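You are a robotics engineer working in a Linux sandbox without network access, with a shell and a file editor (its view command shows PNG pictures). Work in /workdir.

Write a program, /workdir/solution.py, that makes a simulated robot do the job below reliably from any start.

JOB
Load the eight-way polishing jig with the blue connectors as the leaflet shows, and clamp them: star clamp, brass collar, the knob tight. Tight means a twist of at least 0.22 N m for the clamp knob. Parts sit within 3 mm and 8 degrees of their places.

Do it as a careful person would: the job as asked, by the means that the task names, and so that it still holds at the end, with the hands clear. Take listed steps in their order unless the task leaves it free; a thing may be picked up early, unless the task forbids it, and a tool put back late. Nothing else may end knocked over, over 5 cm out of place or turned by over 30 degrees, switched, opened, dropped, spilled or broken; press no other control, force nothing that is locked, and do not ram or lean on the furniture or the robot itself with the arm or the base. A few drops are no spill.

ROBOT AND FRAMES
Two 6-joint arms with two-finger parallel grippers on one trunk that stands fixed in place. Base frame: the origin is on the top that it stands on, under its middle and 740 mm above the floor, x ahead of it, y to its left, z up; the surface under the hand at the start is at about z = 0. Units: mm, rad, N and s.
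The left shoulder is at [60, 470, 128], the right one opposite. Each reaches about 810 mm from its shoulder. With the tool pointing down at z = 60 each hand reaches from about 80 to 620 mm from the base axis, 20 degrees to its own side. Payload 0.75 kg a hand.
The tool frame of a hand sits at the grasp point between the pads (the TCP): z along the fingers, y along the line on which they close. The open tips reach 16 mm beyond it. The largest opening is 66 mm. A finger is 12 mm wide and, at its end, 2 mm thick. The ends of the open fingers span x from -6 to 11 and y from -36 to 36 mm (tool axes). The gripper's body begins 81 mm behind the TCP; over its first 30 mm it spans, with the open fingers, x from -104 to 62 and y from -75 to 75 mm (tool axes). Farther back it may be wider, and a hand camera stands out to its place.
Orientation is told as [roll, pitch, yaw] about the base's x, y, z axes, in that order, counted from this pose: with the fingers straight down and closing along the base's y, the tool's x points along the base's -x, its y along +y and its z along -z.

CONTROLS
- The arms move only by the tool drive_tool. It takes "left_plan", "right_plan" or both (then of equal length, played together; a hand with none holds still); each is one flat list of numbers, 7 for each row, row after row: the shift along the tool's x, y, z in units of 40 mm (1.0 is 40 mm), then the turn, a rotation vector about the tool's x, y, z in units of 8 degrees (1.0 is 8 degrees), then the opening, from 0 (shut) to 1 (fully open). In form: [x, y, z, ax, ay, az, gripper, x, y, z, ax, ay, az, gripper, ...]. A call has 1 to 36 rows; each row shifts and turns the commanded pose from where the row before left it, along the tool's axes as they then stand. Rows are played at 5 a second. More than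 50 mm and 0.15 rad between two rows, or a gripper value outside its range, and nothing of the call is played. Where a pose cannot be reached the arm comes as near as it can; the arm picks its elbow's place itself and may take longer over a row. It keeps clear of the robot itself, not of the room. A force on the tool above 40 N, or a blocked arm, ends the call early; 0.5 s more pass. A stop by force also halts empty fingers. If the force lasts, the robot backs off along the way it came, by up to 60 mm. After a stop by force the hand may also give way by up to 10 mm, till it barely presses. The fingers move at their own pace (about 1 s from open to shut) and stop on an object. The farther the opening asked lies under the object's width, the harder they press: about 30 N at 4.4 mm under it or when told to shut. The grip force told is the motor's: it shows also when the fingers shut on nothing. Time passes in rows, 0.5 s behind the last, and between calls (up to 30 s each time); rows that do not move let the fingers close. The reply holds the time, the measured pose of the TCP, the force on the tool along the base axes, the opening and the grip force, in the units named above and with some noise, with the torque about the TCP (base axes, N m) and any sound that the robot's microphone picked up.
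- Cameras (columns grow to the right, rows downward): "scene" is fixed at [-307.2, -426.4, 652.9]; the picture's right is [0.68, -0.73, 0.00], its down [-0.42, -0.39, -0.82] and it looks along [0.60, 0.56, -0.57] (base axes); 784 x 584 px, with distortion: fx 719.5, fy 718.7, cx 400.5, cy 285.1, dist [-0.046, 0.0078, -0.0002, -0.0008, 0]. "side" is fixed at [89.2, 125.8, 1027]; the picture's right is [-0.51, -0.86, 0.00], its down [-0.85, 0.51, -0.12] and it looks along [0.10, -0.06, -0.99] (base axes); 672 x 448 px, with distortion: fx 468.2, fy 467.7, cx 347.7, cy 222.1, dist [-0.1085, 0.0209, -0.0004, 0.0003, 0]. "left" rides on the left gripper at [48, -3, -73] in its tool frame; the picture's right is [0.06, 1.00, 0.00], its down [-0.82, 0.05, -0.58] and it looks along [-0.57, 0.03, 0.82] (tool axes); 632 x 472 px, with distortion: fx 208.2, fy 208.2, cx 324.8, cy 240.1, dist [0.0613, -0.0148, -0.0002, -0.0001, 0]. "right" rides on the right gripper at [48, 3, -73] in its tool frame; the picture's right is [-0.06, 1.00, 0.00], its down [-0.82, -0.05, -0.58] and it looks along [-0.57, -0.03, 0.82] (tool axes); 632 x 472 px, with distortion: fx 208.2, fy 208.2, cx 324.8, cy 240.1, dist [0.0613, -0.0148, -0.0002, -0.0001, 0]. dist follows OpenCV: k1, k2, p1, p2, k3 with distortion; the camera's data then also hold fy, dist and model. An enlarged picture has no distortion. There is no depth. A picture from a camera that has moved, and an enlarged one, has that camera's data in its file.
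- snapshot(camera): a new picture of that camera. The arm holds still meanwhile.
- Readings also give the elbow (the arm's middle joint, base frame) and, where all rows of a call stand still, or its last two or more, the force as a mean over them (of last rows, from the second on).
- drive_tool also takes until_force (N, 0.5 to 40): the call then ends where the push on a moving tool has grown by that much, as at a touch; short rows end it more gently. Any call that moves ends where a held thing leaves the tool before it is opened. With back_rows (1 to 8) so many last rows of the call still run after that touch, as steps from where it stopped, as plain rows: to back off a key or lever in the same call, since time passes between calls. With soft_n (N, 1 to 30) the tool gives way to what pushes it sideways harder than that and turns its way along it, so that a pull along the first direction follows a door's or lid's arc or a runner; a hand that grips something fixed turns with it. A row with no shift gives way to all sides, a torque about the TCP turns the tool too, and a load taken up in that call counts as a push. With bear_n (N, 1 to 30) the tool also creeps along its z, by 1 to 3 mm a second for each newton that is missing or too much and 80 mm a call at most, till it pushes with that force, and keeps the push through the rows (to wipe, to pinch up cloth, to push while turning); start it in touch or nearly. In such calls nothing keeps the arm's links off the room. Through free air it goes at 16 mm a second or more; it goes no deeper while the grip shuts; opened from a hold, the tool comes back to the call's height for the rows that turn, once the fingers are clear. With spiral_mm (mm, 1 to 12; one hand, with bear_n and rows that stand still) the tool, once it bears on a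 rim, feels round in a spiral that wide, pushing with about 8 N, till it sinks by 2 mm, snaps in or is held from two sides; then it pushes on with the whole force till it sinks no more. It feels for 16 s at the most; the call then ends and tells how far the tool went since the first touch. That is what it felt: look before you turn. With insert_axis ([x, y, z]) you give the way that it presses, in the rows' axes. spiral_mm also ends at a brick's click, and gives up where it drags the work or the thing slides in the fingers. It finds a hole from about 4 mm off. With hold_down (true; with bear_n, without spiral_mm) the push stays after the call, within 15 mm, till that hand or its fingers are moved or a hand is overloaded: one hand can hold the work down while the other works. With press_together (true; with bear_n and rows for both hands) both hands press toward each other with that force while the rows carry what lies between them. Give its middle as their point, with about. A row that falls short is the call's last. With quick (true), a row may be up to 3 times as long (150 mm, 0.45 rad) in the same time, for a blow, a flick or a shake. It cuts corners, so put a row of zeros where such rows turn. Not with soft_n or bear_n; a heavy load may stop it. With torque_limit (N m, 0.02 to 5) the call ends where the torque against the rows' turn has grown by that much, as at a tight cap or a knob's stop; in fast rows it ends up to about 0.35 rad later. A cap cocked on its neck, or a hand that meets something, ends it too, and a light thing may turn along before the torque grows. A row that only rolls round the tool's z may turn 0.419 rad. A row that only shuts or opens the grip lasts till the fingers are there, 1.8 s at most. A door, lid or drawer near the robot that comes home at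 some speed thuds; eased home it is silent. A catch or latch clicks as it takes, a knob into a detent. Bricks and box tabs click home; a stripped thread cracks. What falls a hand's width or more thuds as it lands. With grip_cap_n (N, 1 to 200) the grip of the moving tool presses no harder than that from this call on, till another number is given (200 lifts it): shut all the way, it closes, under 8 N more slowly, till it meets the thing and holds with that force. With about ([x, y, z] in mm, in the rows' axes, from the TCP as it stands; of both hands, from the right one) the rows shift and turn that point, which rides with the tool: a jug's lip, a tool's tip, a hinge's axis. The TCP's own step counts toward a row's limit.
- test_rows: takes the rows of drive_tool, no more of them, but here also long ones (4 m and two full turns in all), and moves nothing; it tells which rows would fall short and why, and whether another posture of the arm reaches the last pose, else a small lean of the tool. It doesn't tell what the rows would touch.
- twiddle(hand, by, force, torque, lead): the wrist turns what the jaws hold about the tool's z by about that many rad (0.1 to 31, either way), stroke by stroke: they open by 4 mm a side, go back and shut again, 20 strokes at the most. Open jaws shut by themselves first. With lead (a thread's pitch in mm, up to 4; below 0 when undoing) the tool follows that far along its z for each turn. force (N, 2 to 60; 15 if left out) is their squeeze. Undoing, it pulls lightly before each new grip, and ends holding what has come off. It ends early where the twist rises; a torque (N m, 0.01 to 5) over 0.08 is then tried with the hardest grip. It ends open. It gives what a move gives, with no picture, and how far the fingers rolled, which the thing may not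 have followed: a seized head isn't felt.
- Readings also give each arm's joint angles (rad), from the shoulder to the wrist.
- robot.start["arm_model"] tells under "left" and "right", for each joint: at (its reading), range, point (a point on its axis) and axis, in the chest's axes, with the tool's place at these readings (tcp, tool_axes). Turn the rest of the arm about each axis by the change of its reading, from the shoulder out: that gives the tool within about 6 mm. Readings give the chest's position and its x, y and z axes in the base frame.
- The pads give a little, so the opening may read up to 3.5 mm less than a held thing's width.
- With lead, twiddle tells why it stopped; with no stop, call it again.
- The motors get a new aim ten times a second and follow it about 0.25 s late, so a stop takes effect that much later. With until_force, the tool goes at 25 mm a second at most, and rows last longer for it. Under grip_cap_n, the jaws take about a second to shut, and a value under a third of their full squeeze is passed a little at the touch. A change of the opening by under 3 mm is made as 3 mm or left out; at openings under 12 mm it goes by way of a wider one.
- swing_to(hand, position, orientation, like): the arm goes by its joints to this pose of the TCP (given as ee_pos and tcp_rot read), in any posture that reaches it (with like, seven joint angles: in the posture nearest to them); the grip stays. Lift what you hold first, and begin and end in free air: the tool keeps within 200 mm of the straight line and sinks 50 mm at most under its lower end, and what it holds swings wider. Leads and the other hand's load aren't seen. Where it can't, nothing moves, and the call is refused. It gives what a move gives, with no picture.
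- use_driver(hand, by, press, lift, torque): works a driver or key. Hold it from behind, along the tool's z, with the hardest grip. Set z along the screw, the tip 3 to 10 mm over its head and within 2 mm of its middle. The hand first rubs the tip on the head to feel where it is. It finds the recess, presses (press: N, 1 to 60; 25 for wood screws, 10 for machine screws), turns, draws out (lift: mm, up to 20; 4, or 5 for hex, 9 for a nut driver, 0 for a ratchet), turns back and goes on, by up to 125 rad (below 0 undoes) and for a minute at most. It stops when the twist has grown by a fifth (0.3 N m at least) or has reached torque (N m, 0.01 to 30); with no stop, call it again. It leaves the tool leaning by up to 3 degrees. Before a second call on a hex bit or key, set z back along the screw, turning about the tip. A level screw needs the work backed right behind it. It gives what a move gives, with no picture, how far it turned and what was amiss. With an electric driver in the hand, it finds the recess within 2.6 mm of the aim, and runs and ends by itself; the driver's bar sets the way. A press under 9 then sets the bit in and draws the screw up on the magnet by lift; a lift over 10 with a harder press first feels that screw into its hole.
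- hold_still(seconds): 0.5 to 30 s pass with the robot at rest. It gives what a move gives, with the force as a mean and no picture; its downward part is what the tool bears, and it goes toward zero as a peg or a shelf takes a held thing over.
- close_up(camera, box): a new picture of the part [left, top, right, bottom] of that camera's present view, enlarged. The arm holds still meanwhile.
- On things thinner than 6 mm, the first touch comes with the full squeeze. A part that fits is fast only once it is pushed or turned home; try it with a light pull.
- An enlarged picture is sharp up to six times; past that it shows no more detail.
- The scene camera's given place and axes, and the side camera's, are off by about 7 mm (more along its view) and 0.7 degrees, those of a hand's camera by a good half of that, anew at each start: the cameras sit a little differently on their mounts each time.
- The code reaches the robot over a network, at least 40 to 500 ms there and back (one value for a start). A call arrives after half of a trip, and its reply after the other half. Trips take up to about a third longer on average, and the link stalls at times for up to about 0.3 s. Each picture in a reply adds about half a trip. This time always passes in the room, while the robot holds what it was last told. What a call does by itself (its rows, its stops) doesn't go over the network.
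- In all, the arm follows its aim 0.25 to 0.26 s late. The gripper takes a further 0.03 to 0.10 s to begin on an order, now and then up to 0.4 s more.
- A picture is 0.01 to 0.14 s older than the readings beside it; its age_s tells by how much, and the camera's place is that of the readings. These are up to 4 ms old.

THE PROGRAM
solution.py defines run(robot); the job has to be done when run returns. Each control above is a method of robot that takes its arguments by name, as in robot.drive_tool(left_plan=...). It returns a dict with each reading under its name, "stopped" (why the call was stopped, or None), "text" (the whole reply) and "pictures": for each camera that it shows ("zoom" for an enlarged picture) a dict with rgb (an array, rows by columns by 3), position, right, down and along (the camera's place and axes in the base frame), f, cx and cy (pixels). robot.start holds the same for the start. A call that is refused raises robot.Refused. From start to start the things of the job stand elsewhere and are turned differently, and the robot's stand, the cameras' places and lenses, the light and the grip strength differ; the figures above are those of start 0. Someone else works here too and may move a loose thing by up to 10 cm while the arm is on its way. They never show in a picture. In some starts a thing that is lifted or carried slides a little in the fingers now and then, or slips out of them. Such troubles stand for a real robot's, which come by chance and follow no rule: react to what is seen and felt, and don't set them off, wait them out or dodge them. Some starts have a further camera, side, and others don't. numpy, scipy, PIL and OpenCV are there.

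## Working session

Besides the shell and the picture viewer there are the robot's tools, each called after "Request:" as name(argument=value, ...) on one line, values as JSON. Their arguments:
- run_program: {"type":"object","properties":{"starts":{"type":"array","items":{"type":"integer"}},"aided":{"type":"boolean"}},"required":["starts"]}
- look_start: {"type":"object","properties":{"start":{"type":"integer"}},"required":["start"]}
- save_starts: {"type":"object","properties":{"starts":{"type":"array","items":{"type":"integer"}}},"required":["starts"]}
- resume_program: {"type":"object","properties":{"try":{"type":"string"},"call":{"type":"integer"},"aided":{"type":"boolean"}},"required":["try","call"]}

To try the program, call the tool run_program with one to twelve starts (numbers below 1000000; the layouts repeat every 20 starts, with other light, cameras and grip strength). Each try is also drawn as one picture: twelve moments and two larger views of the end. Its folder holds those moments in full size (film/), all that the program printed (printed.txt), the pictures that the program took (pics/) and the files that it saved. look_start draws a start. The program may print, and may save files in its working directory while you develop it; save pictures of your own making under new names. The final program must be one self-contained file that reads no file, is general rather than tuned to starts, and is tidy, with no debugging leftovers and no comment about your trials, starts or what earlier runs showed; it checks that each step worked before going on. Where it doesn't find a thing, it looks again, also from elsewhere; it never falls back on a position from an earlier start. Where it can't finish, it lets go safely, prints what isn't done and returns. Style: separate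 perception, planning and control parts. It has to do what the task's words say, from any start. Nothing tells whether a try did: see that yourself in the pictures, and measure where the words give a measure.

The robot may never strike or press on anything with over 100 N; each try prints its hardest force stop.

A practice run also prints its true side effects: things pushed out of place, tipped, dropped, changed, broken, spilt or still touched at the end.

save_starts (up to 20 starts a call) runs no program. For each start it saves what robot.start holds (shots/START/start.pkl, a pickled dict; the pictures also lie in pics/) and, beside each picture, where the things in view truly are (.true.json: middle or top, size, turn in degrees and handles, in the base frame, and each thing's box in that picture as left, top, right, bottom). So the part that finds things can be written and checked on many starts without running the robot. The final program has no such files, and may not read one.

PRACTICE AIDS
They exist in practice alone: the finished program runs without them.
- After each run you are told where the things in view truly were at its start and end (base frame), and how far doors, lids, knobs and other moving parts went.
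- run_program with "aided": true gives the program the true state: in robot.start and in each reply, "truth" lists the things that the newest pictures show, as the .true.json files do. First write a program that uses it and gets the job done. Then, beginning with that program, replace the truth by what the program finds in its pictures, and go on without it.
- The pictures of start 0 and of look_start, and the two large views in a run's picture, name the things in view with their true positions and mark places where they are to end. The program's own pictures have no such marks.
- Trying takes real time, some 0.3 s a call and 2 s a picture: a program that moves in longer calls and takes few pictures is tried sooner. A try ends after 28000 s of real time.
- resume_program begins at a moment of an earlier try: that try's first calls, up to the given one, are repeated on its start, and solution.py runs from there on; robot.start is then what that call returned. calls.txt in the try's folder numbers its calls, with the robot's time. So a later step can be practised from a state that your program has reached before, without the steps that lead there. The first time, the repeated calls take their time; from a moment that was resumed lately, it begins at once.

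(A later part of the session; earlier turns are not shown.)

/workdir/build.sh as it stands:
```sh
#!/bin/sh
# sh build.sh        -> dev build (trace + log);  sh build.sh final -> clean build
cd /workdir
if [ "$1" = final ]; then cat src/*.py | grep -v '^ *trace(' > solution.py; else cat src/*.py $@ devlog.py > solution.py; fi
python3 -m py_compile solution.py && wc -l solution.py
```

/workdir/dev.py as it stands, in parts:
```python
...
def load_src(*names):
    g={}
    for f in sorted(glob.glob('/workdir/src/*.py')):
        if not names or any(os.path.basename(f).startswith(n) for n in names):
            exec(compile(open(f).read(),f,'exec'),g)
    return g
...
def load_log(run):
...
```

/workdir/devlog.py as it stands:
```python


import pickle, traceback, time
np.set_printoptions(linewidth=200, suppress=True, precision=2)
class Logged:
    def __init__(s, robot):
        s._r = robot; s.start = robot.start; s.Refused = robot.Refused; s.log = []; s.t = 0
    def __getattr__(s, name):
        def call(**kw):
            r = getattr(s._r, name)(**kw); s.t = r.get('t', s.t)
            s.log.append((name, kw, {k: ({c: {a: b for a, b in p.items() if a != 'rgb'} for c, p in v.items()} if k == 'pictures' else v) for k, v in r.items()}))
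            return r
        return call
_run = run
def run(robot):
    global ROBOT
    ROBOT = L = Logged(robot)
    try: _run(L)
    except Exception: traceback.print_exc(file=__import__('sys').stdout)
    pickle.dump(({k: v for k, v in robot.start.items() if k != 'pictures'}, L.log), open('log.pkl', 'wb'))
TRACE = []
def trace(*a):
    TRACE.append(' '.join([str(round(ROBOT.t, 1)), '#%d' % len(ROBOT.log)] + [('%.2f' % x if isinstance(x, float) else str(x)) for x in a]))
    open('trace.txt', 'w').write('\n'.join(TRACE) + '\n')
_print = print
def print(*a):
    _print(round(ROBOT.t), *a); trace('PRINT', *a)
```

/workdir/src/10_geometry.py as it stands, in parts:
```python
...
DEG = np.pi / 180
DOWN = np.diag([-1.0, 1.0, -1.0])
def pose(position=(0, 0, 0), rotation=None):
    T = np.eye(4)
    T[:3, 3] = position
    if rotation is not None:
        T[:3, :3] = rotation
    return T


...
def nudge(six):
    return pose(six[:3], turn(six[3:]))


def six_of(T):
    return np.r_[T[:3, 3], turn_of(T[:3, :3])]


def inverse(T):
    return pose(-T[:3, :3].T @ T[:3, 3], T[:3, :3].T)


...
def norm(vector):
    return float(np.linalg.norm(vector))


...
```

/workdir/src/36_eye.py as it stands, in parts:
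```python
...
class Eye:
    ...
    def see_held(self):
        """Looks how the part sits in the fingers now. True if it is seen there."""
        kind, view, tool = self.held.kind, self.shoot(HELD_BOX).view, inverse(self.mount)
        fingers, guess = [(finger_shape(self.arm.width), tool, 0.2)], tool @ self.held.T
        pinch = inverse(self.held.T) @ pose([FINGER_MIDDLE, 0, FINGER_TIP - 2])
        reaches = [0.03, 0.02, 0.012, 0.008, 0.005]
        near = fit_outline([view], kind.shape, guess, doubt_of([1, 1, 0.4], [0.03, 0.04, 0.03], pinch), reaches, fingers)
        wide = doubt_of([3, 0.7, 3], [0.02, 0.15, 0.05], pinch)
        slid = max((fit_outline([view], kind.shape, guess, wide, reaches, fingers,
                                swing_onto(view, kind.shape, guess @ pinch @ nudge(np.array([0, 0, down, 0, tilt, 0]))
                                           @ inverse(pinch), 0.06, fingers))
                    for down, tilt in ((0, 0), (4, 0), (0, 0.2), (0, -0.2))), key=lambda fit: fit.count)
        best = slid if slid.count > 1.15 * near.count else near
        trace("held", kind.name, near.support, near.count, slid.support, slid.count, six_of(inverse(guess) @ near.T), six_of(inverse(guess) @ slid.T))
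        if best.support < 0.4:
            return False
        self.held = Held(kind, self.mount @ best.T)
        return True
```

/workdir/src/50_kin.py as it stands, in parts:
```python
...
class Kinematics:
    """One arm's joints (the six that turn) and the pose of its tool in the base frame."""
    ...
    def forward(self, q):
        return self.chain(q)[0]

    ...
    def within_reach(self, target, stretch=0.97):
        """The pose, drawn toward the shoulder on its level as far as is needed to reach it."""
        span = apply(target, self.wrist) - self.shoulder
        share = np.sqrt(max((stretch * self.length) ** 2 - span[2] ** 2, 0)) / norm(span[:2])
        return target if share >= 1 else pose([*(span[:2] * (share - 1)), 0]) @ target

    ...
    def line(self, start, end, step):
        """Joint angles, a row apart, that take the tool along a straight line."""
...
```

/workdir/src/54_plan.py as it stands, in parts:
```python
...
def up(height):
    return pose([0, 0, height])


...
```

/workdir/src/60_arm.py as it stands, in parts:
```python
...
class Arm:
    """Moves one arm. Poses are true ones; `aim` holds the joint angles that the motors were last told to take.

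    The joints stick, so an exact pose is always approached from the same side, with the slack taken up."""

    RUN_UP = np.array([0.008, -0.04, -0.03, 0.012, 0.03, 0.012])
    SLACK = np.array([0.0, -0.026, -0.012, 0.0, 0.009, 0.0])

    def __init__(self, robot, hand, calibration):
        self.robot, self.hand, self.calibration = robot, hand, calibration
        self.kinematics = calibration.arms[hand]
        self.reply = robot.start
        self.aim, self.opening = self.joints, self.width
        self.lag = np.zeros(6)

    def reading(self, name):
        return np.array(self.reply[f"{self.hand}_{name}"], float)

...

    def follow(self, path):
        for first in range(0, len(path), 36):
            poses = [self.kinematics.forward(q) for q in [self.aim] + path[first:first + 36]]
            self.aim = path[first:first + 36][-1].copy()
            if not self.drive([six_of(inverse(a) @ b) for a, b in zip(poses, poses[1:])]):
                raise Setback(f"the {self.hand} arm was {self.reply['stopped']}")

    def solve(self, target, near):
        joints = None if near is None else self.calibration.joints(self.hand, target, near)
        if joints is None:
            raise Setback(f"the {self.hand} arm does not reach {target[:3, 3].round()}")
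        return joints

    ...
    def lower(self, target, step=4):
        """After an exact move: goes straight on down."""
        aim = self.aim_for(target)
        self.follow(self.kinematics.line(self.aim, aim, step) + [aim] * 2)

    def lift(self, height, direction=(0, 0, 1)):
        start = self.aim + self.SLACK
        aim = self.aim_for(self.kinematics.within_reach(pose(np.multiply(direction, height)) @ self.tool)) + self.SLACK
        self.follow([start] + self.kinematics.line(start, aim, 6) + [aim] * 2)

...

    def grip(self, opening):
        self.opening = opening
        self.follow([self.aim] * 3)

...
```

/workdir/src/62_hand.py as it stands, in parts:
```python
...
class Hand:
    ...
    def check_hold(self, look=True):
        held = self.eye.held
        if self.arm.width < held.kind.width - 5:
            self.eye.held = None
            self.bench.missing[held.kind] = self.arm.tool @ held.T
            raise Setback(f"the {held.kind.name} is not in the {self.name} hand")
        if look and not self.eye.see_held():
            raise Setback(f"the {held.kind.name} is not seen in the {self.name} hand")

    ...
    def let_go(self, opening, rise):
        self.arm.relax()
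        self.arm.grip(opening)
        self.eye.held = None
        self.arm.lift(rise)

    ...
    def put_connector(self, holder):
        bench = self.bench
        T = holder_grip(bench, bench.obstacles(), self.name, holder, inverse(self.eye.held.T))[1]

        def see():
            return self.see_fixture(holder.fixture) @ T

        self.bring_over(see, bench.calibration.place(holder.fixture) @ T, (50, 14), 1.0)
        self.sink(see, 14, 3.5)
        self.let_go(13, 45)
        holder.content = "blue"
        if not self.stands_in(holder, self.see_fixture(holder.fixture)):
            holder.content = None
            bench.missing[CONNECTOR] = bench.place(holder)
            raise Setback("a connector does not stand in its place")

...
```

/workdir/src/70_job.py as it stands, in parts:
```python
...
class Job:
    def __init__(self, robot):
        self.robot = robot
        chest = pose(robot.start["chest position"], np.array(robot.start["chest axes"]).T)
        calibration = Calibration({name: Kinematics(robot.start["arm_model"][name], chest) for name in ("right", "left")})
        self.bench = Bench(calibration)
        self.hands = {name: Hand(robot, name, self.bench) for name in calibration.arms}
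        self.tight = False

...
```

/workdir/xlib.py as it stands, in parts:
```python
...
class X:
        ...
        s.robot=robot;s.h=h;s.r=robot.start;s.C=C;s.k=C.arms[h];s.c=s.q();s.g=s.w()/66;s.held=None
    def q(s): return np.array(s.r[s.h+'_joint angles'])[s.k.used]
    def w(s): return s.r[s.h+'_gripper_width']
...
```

```bash
cd /workdir && cut -c1-220 runs/020_start0/trace.txt
```

```text
32.6 #20 candidates jig [(0.81, [308.0, -5.0]), (0.69, [325.0, 11.0]), (0.19, [293.0, -462.0]), (0.14, [520.0, -49.0])]
32.6 #20 candidates rack [(0.88, [243.0, 214.0]), (0.86, [243.0, -217.0]), (0.54, [241.0, -217.0]), (0.47, [244.0, -201.0])]
62.0 #29 contents rack 1 ['blue', 'blue', 'other', 'blue', 'blue']
81.2 #39 contents rack 2 ['blue', 'blue', 'blue', 'other', 'blue']
81.2 #39 candidates star clamp [(0.82, [346.0, 327.0]), (0.75, [347.0, 327.0]), (0.08, [275.0, -435.0]), (0.06, [274.0, -434.0])]
81.2 #39 candidates brass collar [(0.75, [389.0, -93.0]), (0.69, [388.0, -93.0]), (0.48, [390.0, -94.0]), (0.43, [390.0, -94.0])]
81.2 #39 candidates clamp knob [(0.69, [315.0, -293.0]), (0.65, [316.0, -291.0]), (0.58, [315.0, -292.0]), (0.22, [252.0, 49.0])]
81.2 #39 plan left 0.00 rack 1 [242.02 246.21] 4
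96.2 #42 align [-1.45  2.73 -3.14] [-0.46  0.44  0.29]
98.4 #44 align [ 0.68  0.28 -0.75] [ 0.11  0.25 -0.16]
100.9 #47 align [-0.65 -0.14 -0.73] [ 0.05  0.31 -0.04]
106.8 #52 held blue connector 0.73 65 0.74 66 [ 0.96 -0.01 -0.06  0.01 -0.01 -0.01] [ 0.87 -0.04 -0.29  0.01 -0.01 -0.01]
115.8 #55 held blue connector 0.74 66 0.68 60 [-0.29 -0.02 -0.05 -0.   -0.    0.01] [-0.53 -0.1  -0.6  -0.    0.01  0.02]
115.8 #56 align [-0.29 -1.5   0.19] [ 0.09 -0.35  0.41]
118.5 #58 align [-1.72  0.2   0.48] [-0.37 -0.11  0.37]
120.7 #60 align [-0.16  0.5   0.56] [ 0.12  0.13 -0.35]
123.7 #62 foot [-0.34 -0.46 -0.19] [ 0.03  0.22 -0.4 ] [ 0.8 -2.7  7.4]
128.9 #67 stands 0.95 37 [0.68 0.59 0.08] [ 0.46 -0.61 -0.31] blue
128.9 #67 plan right 0.00 rack 2 [ 242.29 -215.52] 5
142.3 #70 align [ 0.39 -2.94 -3.14] [ 1.09  0.35 -0.11]
144.5 #72 align [-0.63  0.45  0.34] [-0.36  0.24  0.08]
147.0 #75 align [-0.63 -0.43 -2.07] [-0.02  0.08  0.33]
152.9 #80 held blue connector 0.82 75 0.88 79 [ 1.19 -0.03 -0.24 -0.   -0.03 -0.01] [ 0.72 -0.05 -1.49 -0.   -0.04 -0.01]
157.7 #82 held blue connector 0.73 66 0.82 79 [ 0.15 -0.01  0.19  0.   -0.    0.  ] [0.75 0.   1.65 0.   0.01 0.01]
157.7 #83 align [-0.02  0.09 -1.29] [0.05 0.22 0.61]
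160.6 #85 align [-0.41  0.28 -1.72] [-0.15  0.   -0.1 ]
163.6 #87 foot [-0.31 -0.03  1.31] [ 0.03  0.1  -0.05] [1.5 1.3 5.9]
169.6 #92 stands 0.57 27 [-0.25 -0.07  0.09] [-0.25 -0.14 -0.04] blue
169.6 #92 plan right 12.00 rack 2 [ 243.84 -151.48] 6
175.2 #94 align [1.44 3.1  4.45] [-0.91 -0.74 -0.78]
177.4 #96 align [2.43 0.12 1.22] [-0.21 -0.12  0.87]
179.6 #98 align [-0.45 -0.46 -0.15] [ 0.03  0.16 -0.05]
182.0 #101 align [0.92 0.37 0.24] [-0.08 -0.15 -0.07]
187.8 #106 held blue connector 0.80 94 0.82 92 [ 2.47  0.17 -0.79  0.01 -0.04 -0.  ] [ 1.97  0.18 -1.54  0.01 -0.01 -0.  ]
195.1 #108 held blue connector 0.84 101 0.85 104 [ 0.36  0.08  0.25  0.   -0.02 -0.01] [ 1.11  0.04  1.46  0.    0.01 -0.01]
195.1 #109 align [0.94 2.48 2.66] [ 0.3  -1.27 -0.26]
197.7 #111 align [-0.39 -1.01 -1.54] [-0.07 -0.1  -0.03]
200.3 #113 align [-1.21 -1.02  0.36] [-0.18 -0.48 -0.15]
202.5 #115 align [ 0.84  0.7  -0.64] [0.04 0.33 0.1 ]
204.7 #117 align [-0.49 -0.24  0.73] [ 0.08 -0.08 -0.05]
207.7 #119 foot [-0.79  0.31  0.1 ] [ 0.04 -0.   -0.15] [-1.1 -0.2 10. ]
213.5 #124 stands 0.62 36 [-0.08  0.11  0.09] [ 0.47 -0.13  0.21] blue
213.5 #124 plan right 12.00 rack 2 [ 244.38 -246.91] 7
220.6 #126 align [ 0.55 -1.36 -2.35] [ 0.68  0.16 -0.14]
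223.3 #129 align [-0.53 -0.16  0.02] [ 0.09 -0.1   0.16]
229.1 #134 held blue connector 0.79 99 0.80 101 [-1.41  0.17  0.15  0.02  0.01 -0.01] [-1.76  0.16 -0.46  0.02  0.   -0.01]
237.1 #136 held blue connector 0.76 96 0.84 107 [ 0.15  0.03  0.09  0.   -0.   -0.01] [ 0.78  0.03  1.2   0.    0.02 -0.  ]
237.1 #137 align [ 0.37  0.16 -0.3 ] [-0.46  0.14 -0.47]
240.0 #139 align [-1.25  0.07  0.28] [ 0.12 -0.27  0.03]
242.2 #141 align [ 0.29 -0.29  0.47] [-0.15 -0.2   0.19]
245.4 #143 foot [-0.49  0.63 -0.2 ] [ 0.47 -0.14 -0.02] [2.7 2.6 5.8]
250.9 #148 stands 0.77 43 [-0.02  0.34  0.12] [0.21 0.17 0.38] blue
250.9 #148 plan right 0.00 rack 2 [ 244.1  -278.95] 0
258.6 #150 align [-0.09 -1.24 -2.84] [-0.03 -0.04 -0.14]
261.2 #153 align [ 0.36 -1.03 -0.1 ] [ 0.22 -0.07 -0.08]
263.4 #155 align [ 0.78 -0.42  0.5 ] [0.13 0.19 0.23]
269.1 #160 held blue connector 0.69 61 0.75 69 [ 0.28 -0.07  0.17 -0.02 -0.02 -0.01] [ 0.66 -0.1   1.03 -0.02 -0.03 -0.01]
278.1 #163 held blue connector 0.54 46 0.72 68 [0.03 0.13 0.11 0.   0.   0.  ] [ 0.39  0.11  0.85  0.   -0.03  0.01]
278.1 #164 align [-1.83  2.55  3.71] [ 0.12 -1.8   0.29]
280.6 #166 align [ 0.32 -0.59 -0.29] [-0.05  0.03 -0.  ]
283.2 #168 align [ 0.19 -0.53 -0.14] [-0.17  0.29 -0.01]
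286.2 #170 foot [-0.51  0.33  5.88] [ 0.25  0.29 -0.02] [ 0.8  3.2 11. ]
288.7 #172 foot [-0.87  0.47 -1.16] [ 0.13  0.37 -0.  ] [ 4.1  5.8 10.3]
294.3 #177 stands 0.70 35 [-0.48  0.11  0.12] [0.18 0.08 0.08] blue
294.3 #177 plan left 12.00 rack 1 [243.18 278.63] 1
308.2 #180 align [ 6.93 -2.31  5.16] [ 0.29 -1.05  0.18]
310.4 #182 align [-1.75 -0.06  0.48] [-0.01  0.16  0.16]
312.5 #184 align [ 0.68 -0.03 -0.49] [ 0.01 -0.07 -0.11]
315.0 #187 align [ 1.3  -0.15 -0.48] [-0.09 -0.16 -0.02]
317.2 #189 align [-0.42  0.09  0.09] [0.03 0.29 0.1 ]
323.0 #194 held blue connector 0.75 88 0.77 89 [ 2.3  -0.04 -0.58  0.   -0.03  0.01] [ 2.19 -0.08 -0.82  0.   -0.03  0.02]
331.0 #196 held blue connector 0.53 62 0.66 73 [-0.04  0.09  0.07  0.01 -0.02  0.  ] [-0.57  0.01 -0.57  0.    0.03  0.01]
331.0 #197 align [-0.95  1.12  1.24] [-0.09  1.93  0.06]
333.6 #199 align [ 1.34 -0.45  0.11] [ 0.12 -0.14  0.01]
335.9 #201 align [-1.    0.4   1.01] [-0.22 -0.46  0.03]
338.2 #203 align [ 0.04  0.59 -0.58] [ 0.1   0.16 -0.02]
341.2 #205 foot [-0.73  0.23  4.04] [0.04 0.27 0.06] [-5.5  7.3  1.8]
343.4 #207 foot [-0.83 -0.26 -0.98] [0.15 0.3  0.19] [-2.1  2.2  6.4]
348.2 #210 PRINT Trying again: the left arm was stopped in row 4 (left hand): the held thing left the tool; the commanded pose is now the measured one
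351.8 #212 plan left 12.00 rack 1 [243.54 182.98] 1
360.1 #214 align [ 1.71 -0.07 -2.43] [-0.57 -0.15  0.67]
362.4 #216 align [-1.06 -0.36 -0.53] [ 0.09  0.07 -0.28]
364.8 #219 align [-3.42  0.12  0.66] [ 0.21 -0.06 -0.23]
367.0 #221 align [ 1.55 -0.56 -0.46] [-0.29  0.18  0.12]
369.2 #223 align [0.66 0.36 1.31] [ 0.09 -0.08 -0.12]
374.9 #228 held blue connector 0.80 82 0.83 79 [-0.72 -0.25  0.02 -0.01  0.01  0.01] [-1.29 -0.31 -0.97 -0.01 -0.    0.  ]
383.9 #231 held blue connector 0.66 67 0.73 69 [-0.02  0.   -0.07  0.   -0.    0.  ] [-0.99 -0.03 -1.82  0.01 -0.04 -0.  ]
383.9 #232 align [-1.18 -0.66 -1.24] [ 0.13 -0.02 -0.36]
386.8 #234 align [-8.11 -3.   -1.83] [ 0.22 -0.23  0.5 ]
389.0 #236 align [13.04  5.73  2.31] [-0.85  0.74 -0.89]
391.2 #238 align [-5.07 -3.66  2.22] [-0.07 -0.42  0.56]
393.4 #240 align [-0.83  0.4  -0.65] [ 0.06 -0.09  0.  ]
396.4 #242 foot [ 0.58 -1.55  2.16] [-0.17  0.02  0.35] [ 1.7 -2.3  5.7]
401.5 #247 stands 0.04 2 [-0.08  0.13  0.02] [-0.15 -0.1   0.  ] None
401.5 #247 PRINT Trying again: a connector does not stand in its place
405.5 #249 plan left 12.00 rack 1 [242.71 151.4 ] 1
413.9 #251 align [ 0.39  1.34 -0.23] [-0.62 -0.02  0.32]
416.4 #254 align [-1.42 -0.87  0.04] [ 0.59  0.07 -0.2 ]
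418.6 #256 align [0.03 0.95 0.43] [-0.34 -0.11  0.37]
424.3 #261 held blue connector 0.76 81 0.81 83 [-0.81 -0.14 -0.06 -0.01  0.03  0.  ] [-1.93 -0.19 -1.94 -0.   -0.    0.01]
433.5 #264 held blue connector 0.70 76 0.65 77 [ 0.51  0.05 -0.14  0.   -0.02  0.02] [ 0.52  0.04 -0.66  0.01 -0.13  0.03]
433.5 #265 align [ 0.89 -0.63  1.03] [-0.39 -0.51  0.5 ]
436.2 #267 align [-1.12  0.36 -0.88] [ 0.01 -0.46 -0.09]
438.5 #269 align [0.59 1.03 0.42] [0.27 0.26 0.3 ]
440.7 #271 align [ 0.86 -1.09 -1.8 ] [-0.17  0.06 -0.02]
442.9 #273 align [-0.58 -0.4   3.38] [ 0.   -0.21 -0.16]
445.9 #275 foot [ 0.69 -0.42  7.54] [-0.21 -0.12 -0.02] [ 3.6 -5.9 10.3]
448.3 #277 foot [ 0.58 -0.31  7.47] [-0.24 -0.14 -0.  ] [-0.1  0.   9.1]
451.2 #279 foot [ 0.49 -0.37  0.56] [-0.36  0.01  0.16] [ 7.5 -8.7  3.1]
456.8 #284 stands 0.75 40 [-0.17 -0.17  0.09] [-0.15 -0.09 -0.13] blue
456.8 #284 PRINT Not done: no blue connector is within reach
```

View /workdir/runs/020_start0/film.png

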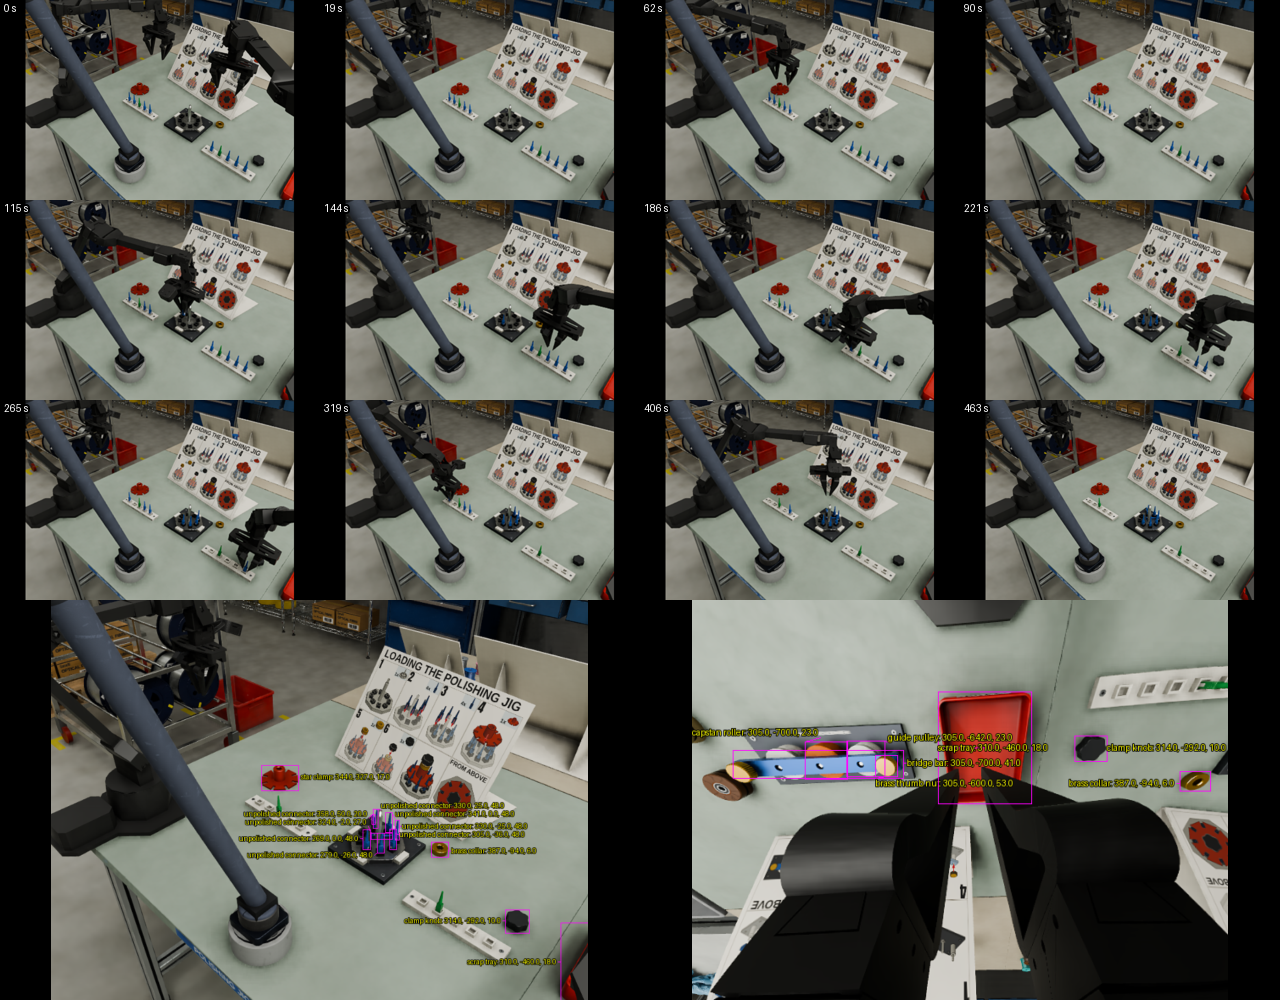

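```bash
cd /workdir && cat > showlog.py <<'EOF'
import sys,numpy as np
from dev import *
np.set_printoptions(linewidth=200,suppress=True,precision=1)
run,a,b=sys.argv[1],int(sys.argv[2]),int(sys.argv[3])
start,log=load_log(run)
for i in range(a-1,min(b,len(log))):
    n,kw,r=log[i]
    hand='left' if ('left_plan' in kw or kw.get('hand')=='left' or kw.get('camera')=='left') else 'right'
    plan=kw.get(hand+'_plan')
    d=''
    if plan is not None:
        p=np.array(plan).reshape(-1,7); d=f'rows {len(p)} sum {p[:,:3].sum(0)*40} turn {p[:,3:6].sum(0)*8} g {p[-1,6]*66:.1f}'
    o={k:v for k,v in kw.items() if not k.endswith('_plan') and k not in('position','orientation','like','insert_axis')}
    pic=[p['file'].split('/')[-1] for p in (r.get('pictures') or {}).values()]
    if pic: print(i+1,n,pic); continue
    print(i+1,n,hand,d,o,'t',round(r['t'],1),np.array(r[hand+'_ee_pos']),'F',np.array(r[hand+'_force']),'w',r[hand+'_gripper_width'],r[hand+'_grip_force'],r['stopped'] or '', [l for l in r['text'].split('\n') if 'sound' in l.lower() or 'heard' in l.lower()] or '')
EOF
python3 showlog.py 020_start0 202 212; python3 showlog.py 020_start0 118 124; cut -c1-200 runs/020_start22/trace.txt | grep -v align
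```

```text
202 drive_tool left rows 7 sum [ 0.3 -1.9 -1.3] turn [-0.2 -0.5  0. ] g 0.0 {} t 338.2 [330.9  25.8  65.3] F [ 0.3 -1.1  3.7] w 7.9 29.7  
203 snapshot ['233_left.png']
204 drive_tool left rows 11 sum [0. 0. 0.] turn [0. 0. 0.] g 0.0 {'bear_n': 4} t 341.2 [330.2  26.   54.9] F [-5.5  7.3  1.8] w 7.9 30.1  
205 snapshot ['235_left.png']
206 drive_tool left rows 7 sum [0. 0. 0.] turn [0. 0. 0.] g 0.0 {'bear_n': 4} t 343.4 [330.7  25.6  49.7] F [-2.1  2.2  6.4] w 7.9 30.0  
207 snapshot ['237_left.png']
208 swing_to left  {'hand': 'left'} t 344.4 [330.7  25.6  49.7] F [-0.4  1.4  7.5] w 7.9 29.9  
209 drive_tool left rows 3 sum [0. 0. 0.] turn [0. 0. 0.] g 13.0 {} t 346.0 [331.   26.3  45.7] F [ 5.8 -9.   6.9] w 15.4 15.1  
210 drive_tool left rows 11 sum [-12.7   2.2 -60.9] turn [-1.6 -0.3  0.3] g 13.0 {} t 348.2 [330.8  28.2  61. ] F [ 6.8 -7.6  1.8] w 13.5 0.1 stopped in row 4 (left hand): the held thing left the tool; the commanded pose is now the measured one 
211 swing_to left  {'hand': 'left'} t 349.0 [330.5  28.8  57.8] F [ 0.1 -1.1  3.7] w 13.5 0.0  
212 drive_tool left rows 11 sum [-12.3   1.1 -60.9] turn [-1.6 -0.3  0.3] g 13.0 {} t 351.8 [329.4  30.6 100. ] F [ 1.4 -2.4 -6.5] w 13.5 0.0  
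118 drive_tool right rows 11 sum [0. 0. 0.] turn [0. 0. 0.] g 0.0 {'bear_n': 4} t 207.7 [307.  -37.3  51.8] F [-1.1 -0.2 10. ] w 7.9 30.2  
119 snapshot ['141_right.png']
120 swing_to right  {'hand': 'right'} t 208.9 [307.  -37.3  51.8] F [-0.8 -1.   6.6] w 7.9 30.3  
121 drive_tool right rows 3 sum [0. 0. 0.] turn [0. 0. 0.] g 13.0 {} t 210.7 [306.9 -37.1  51.9] F [3.1 3.9 1. ] w 12.9 0.1  
122 drive_tool right rows 11 sum [-18.4  -0.4 -58.8] turn [ 0.8 -1.4 -0.3] g 13.0 {} t 213.5 [304.4 -38.9  91.5] F [-0.6  1.6 -8.7] w 12.9 0.0  
123 snapshot ['145_right.png']
124 close_up ['146_zoom.png']
39.6 #21 candidates jig [(0.8, [310.0, 39.0]), (0.59, [300.0, 59.0]), (0.13, [279.0, -435.0]), (0.1, [76.0, -455.0])]
39.6 #21 candidates rack [(0.72, [246.0, 263.0]), (0.66, [247.0, -167.0]), (0.49, [246.0, -167.0]), (0.45, [246.0, 264.0])]
70.0 #30 contents rack 1 ['blue', 'blue', 'other', 'blue', 'blue']
91.8 #40 contents rack 2 ['blue', 'blue', 'blue', 'other', 'blue']
91.8 #40 candidates star clamp [(0.75, [136.0, 136.0]), (0.72, [137.0, 132.0]), (0.31, [138.0, 132.0]), (0.19, [141.0, 132.0])]
91.8 #40 candidates brass collar [(0.92, [416.0, -154.0]), (0.81, [414.0, -151.0]), (0.49, [415.0, -151.0])]
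91.8 #40 candidates clamp knob [(0.97, [376.0, -94.0]), (0.95, [376.0, -94.0]), (0.72, [375.0, -90.0]), (0.65, [376.0, -90.0])]
91.8 #40 plan right 24.00 rack 2 [246.06 -99.71] 4
116.8 #52 held blue connector 0.57 71 0.68 79 [-1.44  0.26  0.42  0.01  0.02 -0.01] [-2.32  0.32 -0.76  0.01 -0.04 -0.  ]
121.9 #54 held blue connector 0.68 84 0.73 86 [-0.1  -0.04 -0.07 -0.   -0.   -0.01] [-0.65 -0.   -0.86 -0.   -0.04 -0.  ]
129.4 #59 foot [-0.83 -0.18  0.08] [0.38 0.16 0.06] [-1.4 -1.2  8.6]
135.9 #64 stands 0.81 58 [0.35 0.09 0.14] [0.34 0.06 0.16] blue
135.9 #64 plan right 12.00 rack 2 [ 246.25 -195.66] 5
159.1 #78 held blue connector 0.78 89 0.86 83 [-1.06  0.32 -0.03  0.01  0.01 -0.  ] [-1.66  0.36 -1.11  0.01 -0.01  0.  ]
165.0 #80 held blue connector 0.81 92 0.81 94 [ 0.11  0.    0.01 -0.   -0.   -0.01] [ 0.19  0.01  0.17  0.    0.   -0.01]
178.3 #89 foot [-0.71 -0.01  0.12] [-0.31  0.13  0.28] [0.7 2.8 5. ]
184.8 #94 stands 0.68 38 [ 0.13 -0.21  0.1 ] [-0.1   0.27 -0.1 ] blue
184.8 #94 plan right 12.00 rack 2 [ 246.37 -227.68] 6
205.8 #106 held blue connector 0.62 64 0.81 75 [-1.02 -0.05  0.05 -0.    0.03  0.  ] [-2.28  0.18 -2.16 -0.   -0.02 -0.  ]
213.2 #108 held blue connector 0.87 84 0.88 90 [ 0.26 -0.    0.11  0.   -0.   -0.01] [ 0.82 -0.03  0.84 -0.   -0.04 -0.01]
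220.8 #113 foot [-1.21  0.16 -0.86] [-0.08 -0.04  0.  ] [2.3 4.1 9.5]
227.3 #118 stands 0.77 41 [-0.59  0.07  0.16] [ 0.02 -0.09  0.35] blue
227.3 #118 plan right 24.00 rack 2 [ 245.74 -163.9 ] 7
250.7 #130 held blue connector 0.63 77 0.69 81 [-1.   -0.    0.24 -0.01  0.01 -0.02] [-1.86  0.04 -0.92 -0.02 -0.05 -0.01]
262.2 #133 held blue connector 0.78 99 0.84 98 [ 0.1   0.21 -0.06  0.01 -0.01 -0.01] [-0.12  0.18 -0.35  0.01 -0.02  0.01]
275.8 #142 foot [-0.36 -0.03  0.39] [ 0.34  0.11 -0.08] [4.8 5.7 8.2]
281.2 #145 PRINT Trying again: the right arm was stopped in row 4 (right hand): the held thing left the tool; the commanded pose is now the measured one
285.4 #147 plan left 0.00 rack 1 [244.64 201.51] 7
312.6 #160 held blue connector 0.87 78 0.87 78 [ 0.54 -0.21 -0.01 -0.01 -0.01  0.01] [ 0.56 -0.22  0.05 -0.01 -0.01  0.01]
323.7 #163 held blue connector 0.62 56 0.78 73 [ 0.17  0.09  0.2   0.   -0.01 -0.  ] [ 0.74  0.2   1.59  0.   -0.01 -0.02]
327.8 #167 PRINT Trying again: the jig is not seen
336.4 #171 held blue connector 0.36 31 0.62 77 [ 0.26  0.17  0.    0.01 -0.01 -0.01] [ 5.72  0.09  5.63 -0.01 -0.11 -0.  ]
346.8 #178 foot [-0.35 -0.36  6.62] [-0.18 -0.6  -0.06] [ 0.3 -3.6  6.2]
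349.9 #180 foot [-0.8  -0.41  5.24] [-0.14 -0.54 -0.52] [-1.4  0.8  8.4]
367.6 #182 foot [-0.81  0.43  5.04] [-0.08 -2.27  0.59] [ 12.  -17.7   6.9]
370.5 #184 foot [-0.9   0.45  4.97] [-0.12 -2.33  0.65] [ 10.2 -14.7   8.7]
370.5 #184 PRINT Trying again: the blue connector sticks 5 mm over its place
378.8 #188 held blue connector 0.71 90 0.79 107 [ 0.07 -0.03  0.27  0.   -0.02  0.  ] [ 0.62 -0.01  1.17  0.   -0.06  0.  ]
378.8 #189 PRINT Trying again: row 1 steps farther than a row can; nothing moved
388.0 #193 held blue connector 0.78 104 0.74 104 [-0.08  0.02 -0.07  0.   -0.    0.  ] [-0.23  0.   -0.34  0.   -0.01  0.  ]
398.8 #200 foot [0.18 0.31 7.83] [ 0.17 -0.07 -0.23] [ 2.  -3.8  9.2]
402.1 #202 foot [-0.46  0.31  5.38] [ 0.29 -0.04  0.08] [-3.2  3.7  7.5]
405.2 #204 foot [-0.43  0.3   5.26] [ 0.3  -0.07  0.08] [-2.5  3.9  7.6]
422.9 #206 foot [-0.3   0.71  5.28] [ 0.23 -1.15 -0.95] [-0.9  1.9 10.7]
425.9 #208 foot [-0.29  0.7   5.25] [ 0.21 -1.11 -1.  ] [-5.1  5.2  8.1]
425.9 #208 PRINT Trying again: the blue connector sticks 5 mm over its place
430.7 #210 PRINT Not done: a step failed again and again
```

```bash
cd /workdir && cat > lag.py <<'EOF'
import sys,numpy as np
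from dev import *
g=load_src('10','20','50'); globals().update(g)
np.set_printoptions(linewidth=200,suppress=True,precision=0)
for run in sys.argv[1:]:
    start,log=load_log(run)
    chest=pose(start['chest position'],np.array(start['chest axes']).T)
    K={h:Kinematics(start['arm_model'][h],chest) for h in('left','right')}
    q=lambda r,h:np.array(r[h+'_joint angles'])[K[h].used]
    aim={h:q(start,h) for h in K}; ok={h:True for h in K}; prev=dict(aim)
    for i,(n,kw,r) in enumerate(log):
        for h in K:
            if n=='swing_to' and kw['hand']==h: aim[h]=np.array(kw['like'])[K[h].used]; ok[h]=True
            if h+'_plan' in kw:
                T=K[h].forward(aim[h])
                for row in np.array(kw[h+'_plan']).reshape(-1,7):
                    T=T@nudge(row[:6]*np.repeat([40,8*DEG],3)); a=K[h].solve(T,aim[h])
                    if a is not None: aim[h]=a
                if 'bear_n' in kw: ok[h]=False
                if r['stopped']: aim[h]=q(r,h); ok[h]=True
                p=K[h].forward(q(r,h))[:3,3]; dz=p[2]-K[h].forward(prev[h])[2,3]
                if ok[h] and p[2]<140 and abs(dz)>12 and len(kw[h+'_plan'])<7*14:
                    print(i+1,h,'dz',round(dz),'reach',round(norm((p-K[h].shoulder)[:2])),(aim[h]-q(r,h))*1000)
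                prev[h]=q(r,h)
EOF
python3 lag.py 020_start0 020_start22 | sort -k4,4n | awk '{k=($4>0)?"up":"dn"; print k,$0}' | sort -k1,1 -k7,7n | cut -c1-80 | awk 'NR%2==0'
```

```text
dn 186 left dz -34 reach 264 [-2. -1.  0. -5. -7. -0.]
dn 190 left dz -17 reach 265 [ -6.  -3.  -5.   7.  -3. -12.]
dn 128 right dz -36 reach 287 [ 1. -1. -0. -6.  1.  5.]
dn 46 left dz -33 reach 290 [-5.  8.  9.  9. -1. -8.]
dn 98 right dz -35 reach 296 [ 2. -1. -4. -2.  2.  5.]
dn 74 right dz -31 reach 314 [-1. 11.  8.  2. -3. -0.]
dn 74 right dz -14 reach 323 [-4. -3. -1. -4. -3.  0.]
dn 156 left dz -15 reach 327 [-5.  3.  8.  5. -8. -2.]
dn 218 left dz -35 reach 342 [ 1. -5.  1. -3.  0.  3.]
dn 126 right dz -15 reach 348 [  1.  -2.   3. -10.  -3.   7.]
dn 102 right dz -15 reach 366 [-4. -5.  1. -5. -4. -4.]
dn 253 left dz -35 reach 368 [-1. -3. -1. -0. -5.  2.]
dn 48 right dz -18 reach 405 [ -3.   7.  12.   2. -13.   5.]
dn 112 right dz -39 reach 499 [ -5. -12.   6.   8.  -8. -11.]
dn 192 left dz -37 reach 507 [-3. -7. -9. -4. -0. -2.]
dn 173 left dz -22 reach 514 [ -2. -12.   3.  -2.  -4.  -4.]
dn 57 left dz -36 reach 514 [ -2.   0.  15.  12.  -7. -10.]
dn 170 left dz -14 reach 519 [-2. -4. -5.  2.  2. -6.]
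dn 200 left dz -38 reach 521 [-5. -8. -4.  7. -0. -6.]
dn 266 left dz -35 reach 521 [-3. -7. -0.  4. -5.  0.]
dn 82 right dz -36 reach 535 [  0.  -7.   4.  -4. -12.  -0.]
dn 56 right dz -34 reach 553 [-4.  6. 11.  0. -9. -0.]
dn 137 right dz -40 reach 558 [-3. -7. -5. -0.  0.  1.]
up 193 left dz 32 reach 266 [ -4. -20. -12.   8.   1. -16.]
up 51 left dz 28 reach 289 [ -1. -17.  -5.   6.   6.  -7.]
up 79 right dz 29 reach 311 [  0.  -9. -12.  -6.   8.  10.]
up 159 left dz 32 reach 326 [ -3. -16.  -7.   2.   3.  -5.]
up 129 right dz 29 reach 346 [ -2. -24. -15.   6.   1. -11.]
up 260 left dz 29 reach 367 [ -2. -25. -17.   5.   5.  -6.]
up 122 right dz 40 reach 496 [ -0. -34. -16.  -4.   2.   8.]
up 191 left dz 38 reach 504 [  0. -40. -12.   1.  -0.   4.]
up 210 left dz 38 reach 511 [  0. -41. -10.  -2.   2.   5.]
up 195 left dz 20 reach 513 [ -3.   1. -19.  -5.   9.   0.]
up 249 left dz 38 reach 516 [ -0. -39. -13.  -2.   1.   6.]
up 210 left dz 14 reach 518 [0. 0. 0. 0. 0. 0.]
up 146 right dz 40 reach 519 [  0. -36. -15.  -4.   4.   4.]
up 92 right dz 43 reach 532 [  1. -33. -20.  -1.   7.  -1.]
up 175 right dz 37 reach 543 [ -2. -39. -17.   1.   5.   4.]
up 147 right dz 38 reach 554 [  4. -39. -13.  -5.   2.   3.]
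```

```bash
cd /workdir
python3 - <<'EOF'
import re
p='/workdir/src/60_arm.py'; s=open(p).read()
s=s.replace('''    SLACK = np.array([0.0, -0.026, -0.012, 0.0, 0.009, 0.0])
''','')
s=s.replace('''    def follow(self, path):
        for first in range(0, len(path), 36):
''','''    def follow(self, path):
        rows = [self.aim]
        for q in path:
            step = six_of(inverse(self.kinematics.forward(rows[-1])) @ self.kinematics.forward(q))
            rows += list(np.linspace(rows[-1], q, 2 + int(max(norm(step[:3]) / 45, norm(step[3:]) / 0.14)))[1:])
        path = rows[1:]
        for first in range(0, len(path), 36):
''')
a=s.index('    def lift(self'); b=s.index('    def grip(self')
s=s[:a]+'''    def lead(self, rising):
        """How far the aim has to be ahead of the joints to carry the arm (rising = 0) or to raise it (rising = 1)."""
        reach = norm((self.tool[:3, 3] - self.kinematics.shoulder)[:2]) / 1000
        return np.array([0, -0.040 * reach, -0.006, 0, 0, 0]) + rising * np.array([0, -0.033 * reach, -0.008, 0, 0.004, 0])

    def lift(self, height):
        lead = self.lead(1) + (self.aim - self.joints) * [1, 0, 0, 1, 0, 1]
        aim = self.solve(self.kinematics.within_reach(up(height) @ self.tool), self.joints) + lead
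        self.follow([self.joints + lead] + self.kinematics.line(self.joints + lead, aim, 6) + [aim] * 2)

    def relax(self):
        """Tells the motors just to carry the arm where it is."""
        aim = self.joints + self.lead(0)
        tool = self.kinematics.forward(aim)
        self.reply = self.robot.swing_to(hand=self.hand, position=tool[:3, 3].tolist(),
                                         orientation=Rotation.from_matrix(tool[:3, :3] @ DOWN).as_euler("xyz").tolist(),
                                         like=self.reading("joint angles").tolist())
        self.aim = aim

'''+s[b:]
open(p,'w').write(s)
p='/workdir/src/36_eye.py'; s=open(p).read()
s=s.replace('''        best = slid if slid.count > 1.15 * near.count else near
''','''        change = six_of(inverse(near.T @ pinch) @ slid.T @ pinch)
        moved = norm(change[:3]) > 2.8 or norm(change[3:]) > 0.07
        best = slid if moved and slid.count > 1.15 * near.count else near
''')
open(p,'w').write(s)
p='/workdir/src/62_hand.py'; s=open(p).read()
s=s.replace('''        self.arm.grip(opening)
        self.eye.held = None
        self.arm.lift(rise)''','''        self.eye.held = None
        self.arm.grip(opening)
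        trace("let go", self.arm.width, self.arm.tool[:3, 3])
        self.arm.lift(rise)''')
s=s.replace('''        self.let_go(13, 45)
        holder.content = "blue"
''','''        holder.content = "blue"
        self.let_go(13, 45)
''')
open(p,'w').write(s)
EOF
sh build.sh
```

```text
1677 solution.py
```

Request:
run_program(starts=[0,22,3,5], aided=true)

```text
start 0: the program ran to its end; ended at 718 s after 436 calls; force stops 0; side effects: none; picture: runs/021_start0/film.png
truly, at the start (base frame, mm): unpolished connector middle [240.0, 279.0, 36.0], turned -90.0 degrees; unpolished connector middle [240.0, 247.0, 36.0], turned -90.0 degrees; unpolished connector middle [240.0, 183.0, 36.0], turned -90.0 degrees; unpolished connector middle [240.0, 151.0, 36.0], turned -90.0 degrees; unpolished connector middle [240.0, -151.0, 36.0], turned -90.0 degrees; unpolished connector middle [240.0, -215.0, 36.0], turned -90.0 degrees; unpolished connector middle [240.0, -247.0, 36.0], turned -90.0 degrees; unpolished connector middle [240.0, -279.0, 36.0], turned -90.0 degrees; star clamp middle [344.0, 327.0, 17.0], turned 115.0 degrees; brass collar middle [387.0, -94.0, 6.0], turned -49.0 degrees; clamp knob middle [314.0, -292.0, 10.0], turned 58.0 degrees; unpolished connector middle [240.0, -183.0, 36.0], turned -90.0 degrees; unpolished connector middle [240.0, 215.0, 36.0], turned -90.0 degrees; eight-way polishing jig middle [305.0, 0.0, 56.0], turned -90.0 degrees; leaflet middle [574.0, 79.0, 133.0], turned -100.0 degrees; scrap tray middle [310.0, -460.0, 18.0], turned -90.0 degrees
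truly, at the end (base frame, mm): unpolished connector middle [341.0, -1.0, 48.0], turned -93.0 degrees; unpolished connector middle [306.0, 36.0, 48.0], turned 178.0 degrees; unpolished connector middle [331.0, 25.0, 48.0], turned 133.0 degrees; unpolished connector middle [280.0, 26.0, 48.0], turned -137.0 degrees; unpolished connector middle [279.0, -25.0, 48.0], turned -47.0 degrees; unpolished connector middle [304.0, -36.0, 48.0], turned -2.0 degrees; unpolished connector middle [269.0, 1.0, 48.0], turned 88.0 degrees; unpolished connector middle [330.0, -26.0, 48.0], turned 44.0 degrees; star clamp middle [305.0, 0.0, 63.0], turned 88.0 degrees; brass collar middle [305.0, 0.0, 86.0], turned 93.0 degrees; clamp knob middle [305.0, 0.0, 102.0], turned -119.0 degrees; brass thumb nut middle [305.0, -600.0, 53.0], turned -90.0 degrees; scrap tray middle [310.0, -460.0, 18.0], turned -90.0 degrees; guide pulley middle [305.0, -642.0, 23.0], turned -90.0 degrees; bridge bar middle [305.0, -700.0, 41.0], turned -90.0 degrees; capstan roller middle [305.0, -700.0, 23.0], turned -90.0 degrees
712 The knob took a twist of 0.32 N m.

start 22: the program ran to its end; ended at 896 s after 432 calls; force stops 0; side effects: none; picture: runs/021_start22/film.png
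truly, at the start (base frame, mm): unpolished connector middle [240.0, 329.0, 36.0], turned -90.0 degrees; unpolished connector middle [240.0, 297.0, 36.0], turned -90.0 degrees; unpolished connector middle [240.0, 233.0, 36.0], turned -90.0 degrees; unpolished connector middle [240.0, 201.0, 36.0], turned -90.0 degrees; unpolished connector middle [240.0, -101.0, 36.0], turned -90.0 degrees; unpolished connector middle [240.0, -165.0, 36.0], turned -90.0 degrees; unpolished connector middle [240.0, -197.0, 36.0], turned -90.0 degrees; unpolished connector middle [240.0, -229.0, 36.0], turned -90.0 degrees; star clamp middle [131.0, 131.0, 17.0], turned -113.0 degrees; brass collar middle [408.0, -153.0, 6.0], turned -77.0 degrees; clamp knob middle [370.0, -95.0, 10.0], turned 3.0 degrees; unpolished connector middle [240.0, -133.0, 36.0], turned -90.0 degrees; eight-way polishing jig middle [305.0, 50.0, 56.0], turned -90.0 degrees; unpolished connector middle [240.0, 265.0, 36.0], turned -90.0 degrees; leaflet middle [583.0, 14.0, 133.0], turned -95.0 degrees; scrap tray middle [310.0, -410.0, 18.0], turned -90.0 degrees
truly, at the end (base frame, mm): unpolished connector middle [341.0, 49.0, 48.0], turned 88.0 degrees; unpolished connector middle [331.0, 74.0, 48.0], turned 134.0 degrees; unpolished connector middle [306.0, 86.0, 48.0], turned 178.0 degrees; unpolished connector middle [280.0, 76.0, 48.0], turned -137.0 degrees; unpolished connector middle [269.0, 50.0, 48.0], turned -92.0 degrees; unpolished connector middle [329.0, 24.0, 48.0], turned 43.0 degrees; unpolished connector middle [279.0, 25.0, 48.0], turned -46.0 degrees; unpolished connector middle [304.0, 14.0, 48.0], turned -2.0 degrees; star clamp middle [305.0, 50.0, 63.0], turned -92.0 degrees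; brass collar middle [305.0, 50.0, 86.0], turned -98.0 degrees; clamp knob middle [305.0, 50.0, 102.0], turned -123.0 degrees; brass thumb nut middle [305.0, -550.0, 53.0], turned -90.0 degrees; scrap tray middle [310.0, -410.0, 18.0], turned -90.0 degrees; guide pulley middle [305.0, -592.0, 23.0], turned -90.0 degrees; bridge bar middle [305.0, -650.0, 41.0], turned -90.0 degrees; capstan roller middle [305.0, -650.0, 23.0], turned -90.0 degrees
890 The knob took a twist of 0.32 N m.

start 3: the program ran to its end; ended at 381 s after 197 calls; force stops 0; side effects: none; picture: runs/021_start3/film.png
truly, at the start (base frame, mm): unpolished connector middle [190.0, 379.0, 36.0], turned -90.0 degrees; unpolished connector middle [190.0, 347.0, 36.0], turned -90.0 degrees; unpolished connector middle [190.0, 283.0, 36.0], turned -90.0 degrees; unpolished connector middle [190.0, 251.0, 36.0], turned -90.0 degrees; unpolished connector middle [190.0, -51.0, 36.0], turned -90.0 degrees; unpolished connector middle [190.0, -115.0, 36.0], turned -90.0 degrees; unpolished connector middle [190.0, -147.0, 36.0], turned -90.0 degrees; unpolished connector middle [190.0, -179.0, 36.0], turned -90.0 degrees; star clamp middle [315.0, 236.0, 17.0], turned -152.0 degrees; brass collar middle [63.0, -189.0, 6.0], turned -80.0 degrees; clamp knob middle [347.0, -131.0, 10.0], turned 103.0 degrees; unpolished connector middle [190.0, -83.0, 36.0], turned -90.0 degrees; eight-way polishing jig middle [255.0, 100.0, 56.0], turned -90.0 degrees; leaflet middle [551.0, 86.0, 133.0], turned -91.0 degrees; unpolished connector middle [190.0, 315.0, 36.0], turned -90.0 degrees; scrap tray middle [260.0, -360.0, 18.0], turned -90.0 degrees
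truly, at the end (base frame, mm): unpolished connector middle [190.0, 379.0, 36.0], turned -90.0 degrees; unpolished connector middle [190.0, 347.0, 36.0], turned -90.0 degrees; unpolished connector middle [190.0, 283.0, 36.0], turned -90.0 degrees; unpolished connector middle [190.0, 251.0, 36.0], turned -90.0 degrees; unpolished connector middle [219.0, 99.0, 48.0], turned -90.0 degrees; unpolished connector middle [230.0, 74.0, 48.0], turned -44.0 degrees; unpolished connector middle [256.0, 64.0, 48.0], turned 2.0 degrees; unpolished connector middle [281.0, 75.0, 48.0], turned 46.0 degrees; star clamp middle [315.0, 236.0, 17.0], turned -152.0 degrees; brass collar middle [63.0, -189.0, 6.0], turned -80.0 degrees; clamp knob middle [347.0, -131.0, 10.0], turned 103.0 degrees; brass thumb nut middle [255.0, -500.0, 53.0], turned -90.0 degrees; guide pulley middle [255.0, -542.0, 23.0], turned -90.0 degrees; bridge bar middle [255.0, -600.0, 41.0], turned -90.0 degrees; capstan roller middle [255.0, -600.0, 23.0], turned -90.0 degrees; guide head plate middle [255.0, -600.0, 27.0], turned -90.0 degrees
338 Trying again: the rack 1 is not seen
346 Trying again: the rack 1 is not seen
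354 Trying again: the rack 1 is not seen
362 Trying again: the rack 1 is not seen
369 Trying again: the rack 1 is not seen
373 Not done: a step failed again and again

start 5: the program ran to its end; ended at 822 s after 485 calls; force stops 1, the hardest at 40 N; side effects: none; picture: runs/021_start5/film.png
truly, at the start (base frame, mm): unpolished connector middle [240.0, 429.0, 36.0], turned -90.0 degrees; unpolished connector middle [240.0, 397.0, 36.0], turned -90.0 degrees; unpolished connector middle [240.0, 333.0, 36.0], turned -90.0 degrees; unpolished connector middle [240.0, 301.0, 36.0], turned -90.0 degrees; unpolished connector middle [240.0, -1.0, 36.0], turned -90.0 degrees; unpolished connector middle [240.0, -65.0, 36.0], turned -90.0 degrees; unpolished connector middle [240.0, -97.0, 36.0], turned -90.0 degrees; unpolished connector middle [240.0, -129.0, 36.0], turned -90.0 degrees; star clamp middle [108.0, 135.0, 17.0], turned 39.0 degrees; brass collar middle [325.0, -167.0, 6.0], turned -162.0 degrees; clamp knob middle [164.0, 22.0, 10.0], turned -100.0 degrees; brass thumb nut middle [305.0, -450.0, 53.0], turned -90.0 degrees; guide pulley middle [305.0, -492.0, 23.0], turned -90.0 degrees; bridge bar middle [305.0, -550.0, 41.0], turned -90.0 degrees; capstan roller middle [305.0, -550.0, 23.0], turned -90.0 degrees; leaflet middle [569.0, -550.0, 133.0], turned -90.0 degrees
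truly, at the end (base frame, mm): unpolished connector middle [332.0, 175.0, 48.0], turned 133.0 degrees; unpolished connector middle [280.0, 176.0, 48.0], turned -136.0 degrees; unpolished connector middle [329.0, 124.0, 48.0], turned -137.0 degrees; unpolished connector middle [306.0, 186.0, 48.0], turned 178.0 degrees; unpolished connector middle [269.0, 151.0, 48.0], turned -92.0 degrees; unpolished connector middle [341.0, 150.0, 48.0], turned 88.0 degrees; unpolished connector middle [279.0, 125.0, 48.0], turned -47.0 degrees; unpolished connector middle [304.0, 114.0, 48.0], turned -2.0 degrees; star clamp middle [305.0, 150.0, 63.0], turned 88.0 degrees; brass collar middle [305.0, 150.0, 86.0], turned 167.0 degrees; clamp knob middle [305.0, 150.0, 102.0], turned 9.0 degrees; brass thumb nut middle [305.0, -450.0, 53.0], turned -90.0 degrees; bridge bar middle [305.0, -550.0, 41.0], turned -90.0 degrees; guide pulley middle [305.0, -492.0, 23.0], turned -90.0 degrees; capstan roller middle [305.0, -550.0, 23.0], turned -90.0 degrees; unpolished connector middle [240.0, 365.0, 36.0], turned -90.0 degrees
180 Trying again: the right hand does not come to rest at its place
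543 Trying again: the brass collar is no longer where it was
816 The knob took a twist of 0.31 N m.
```

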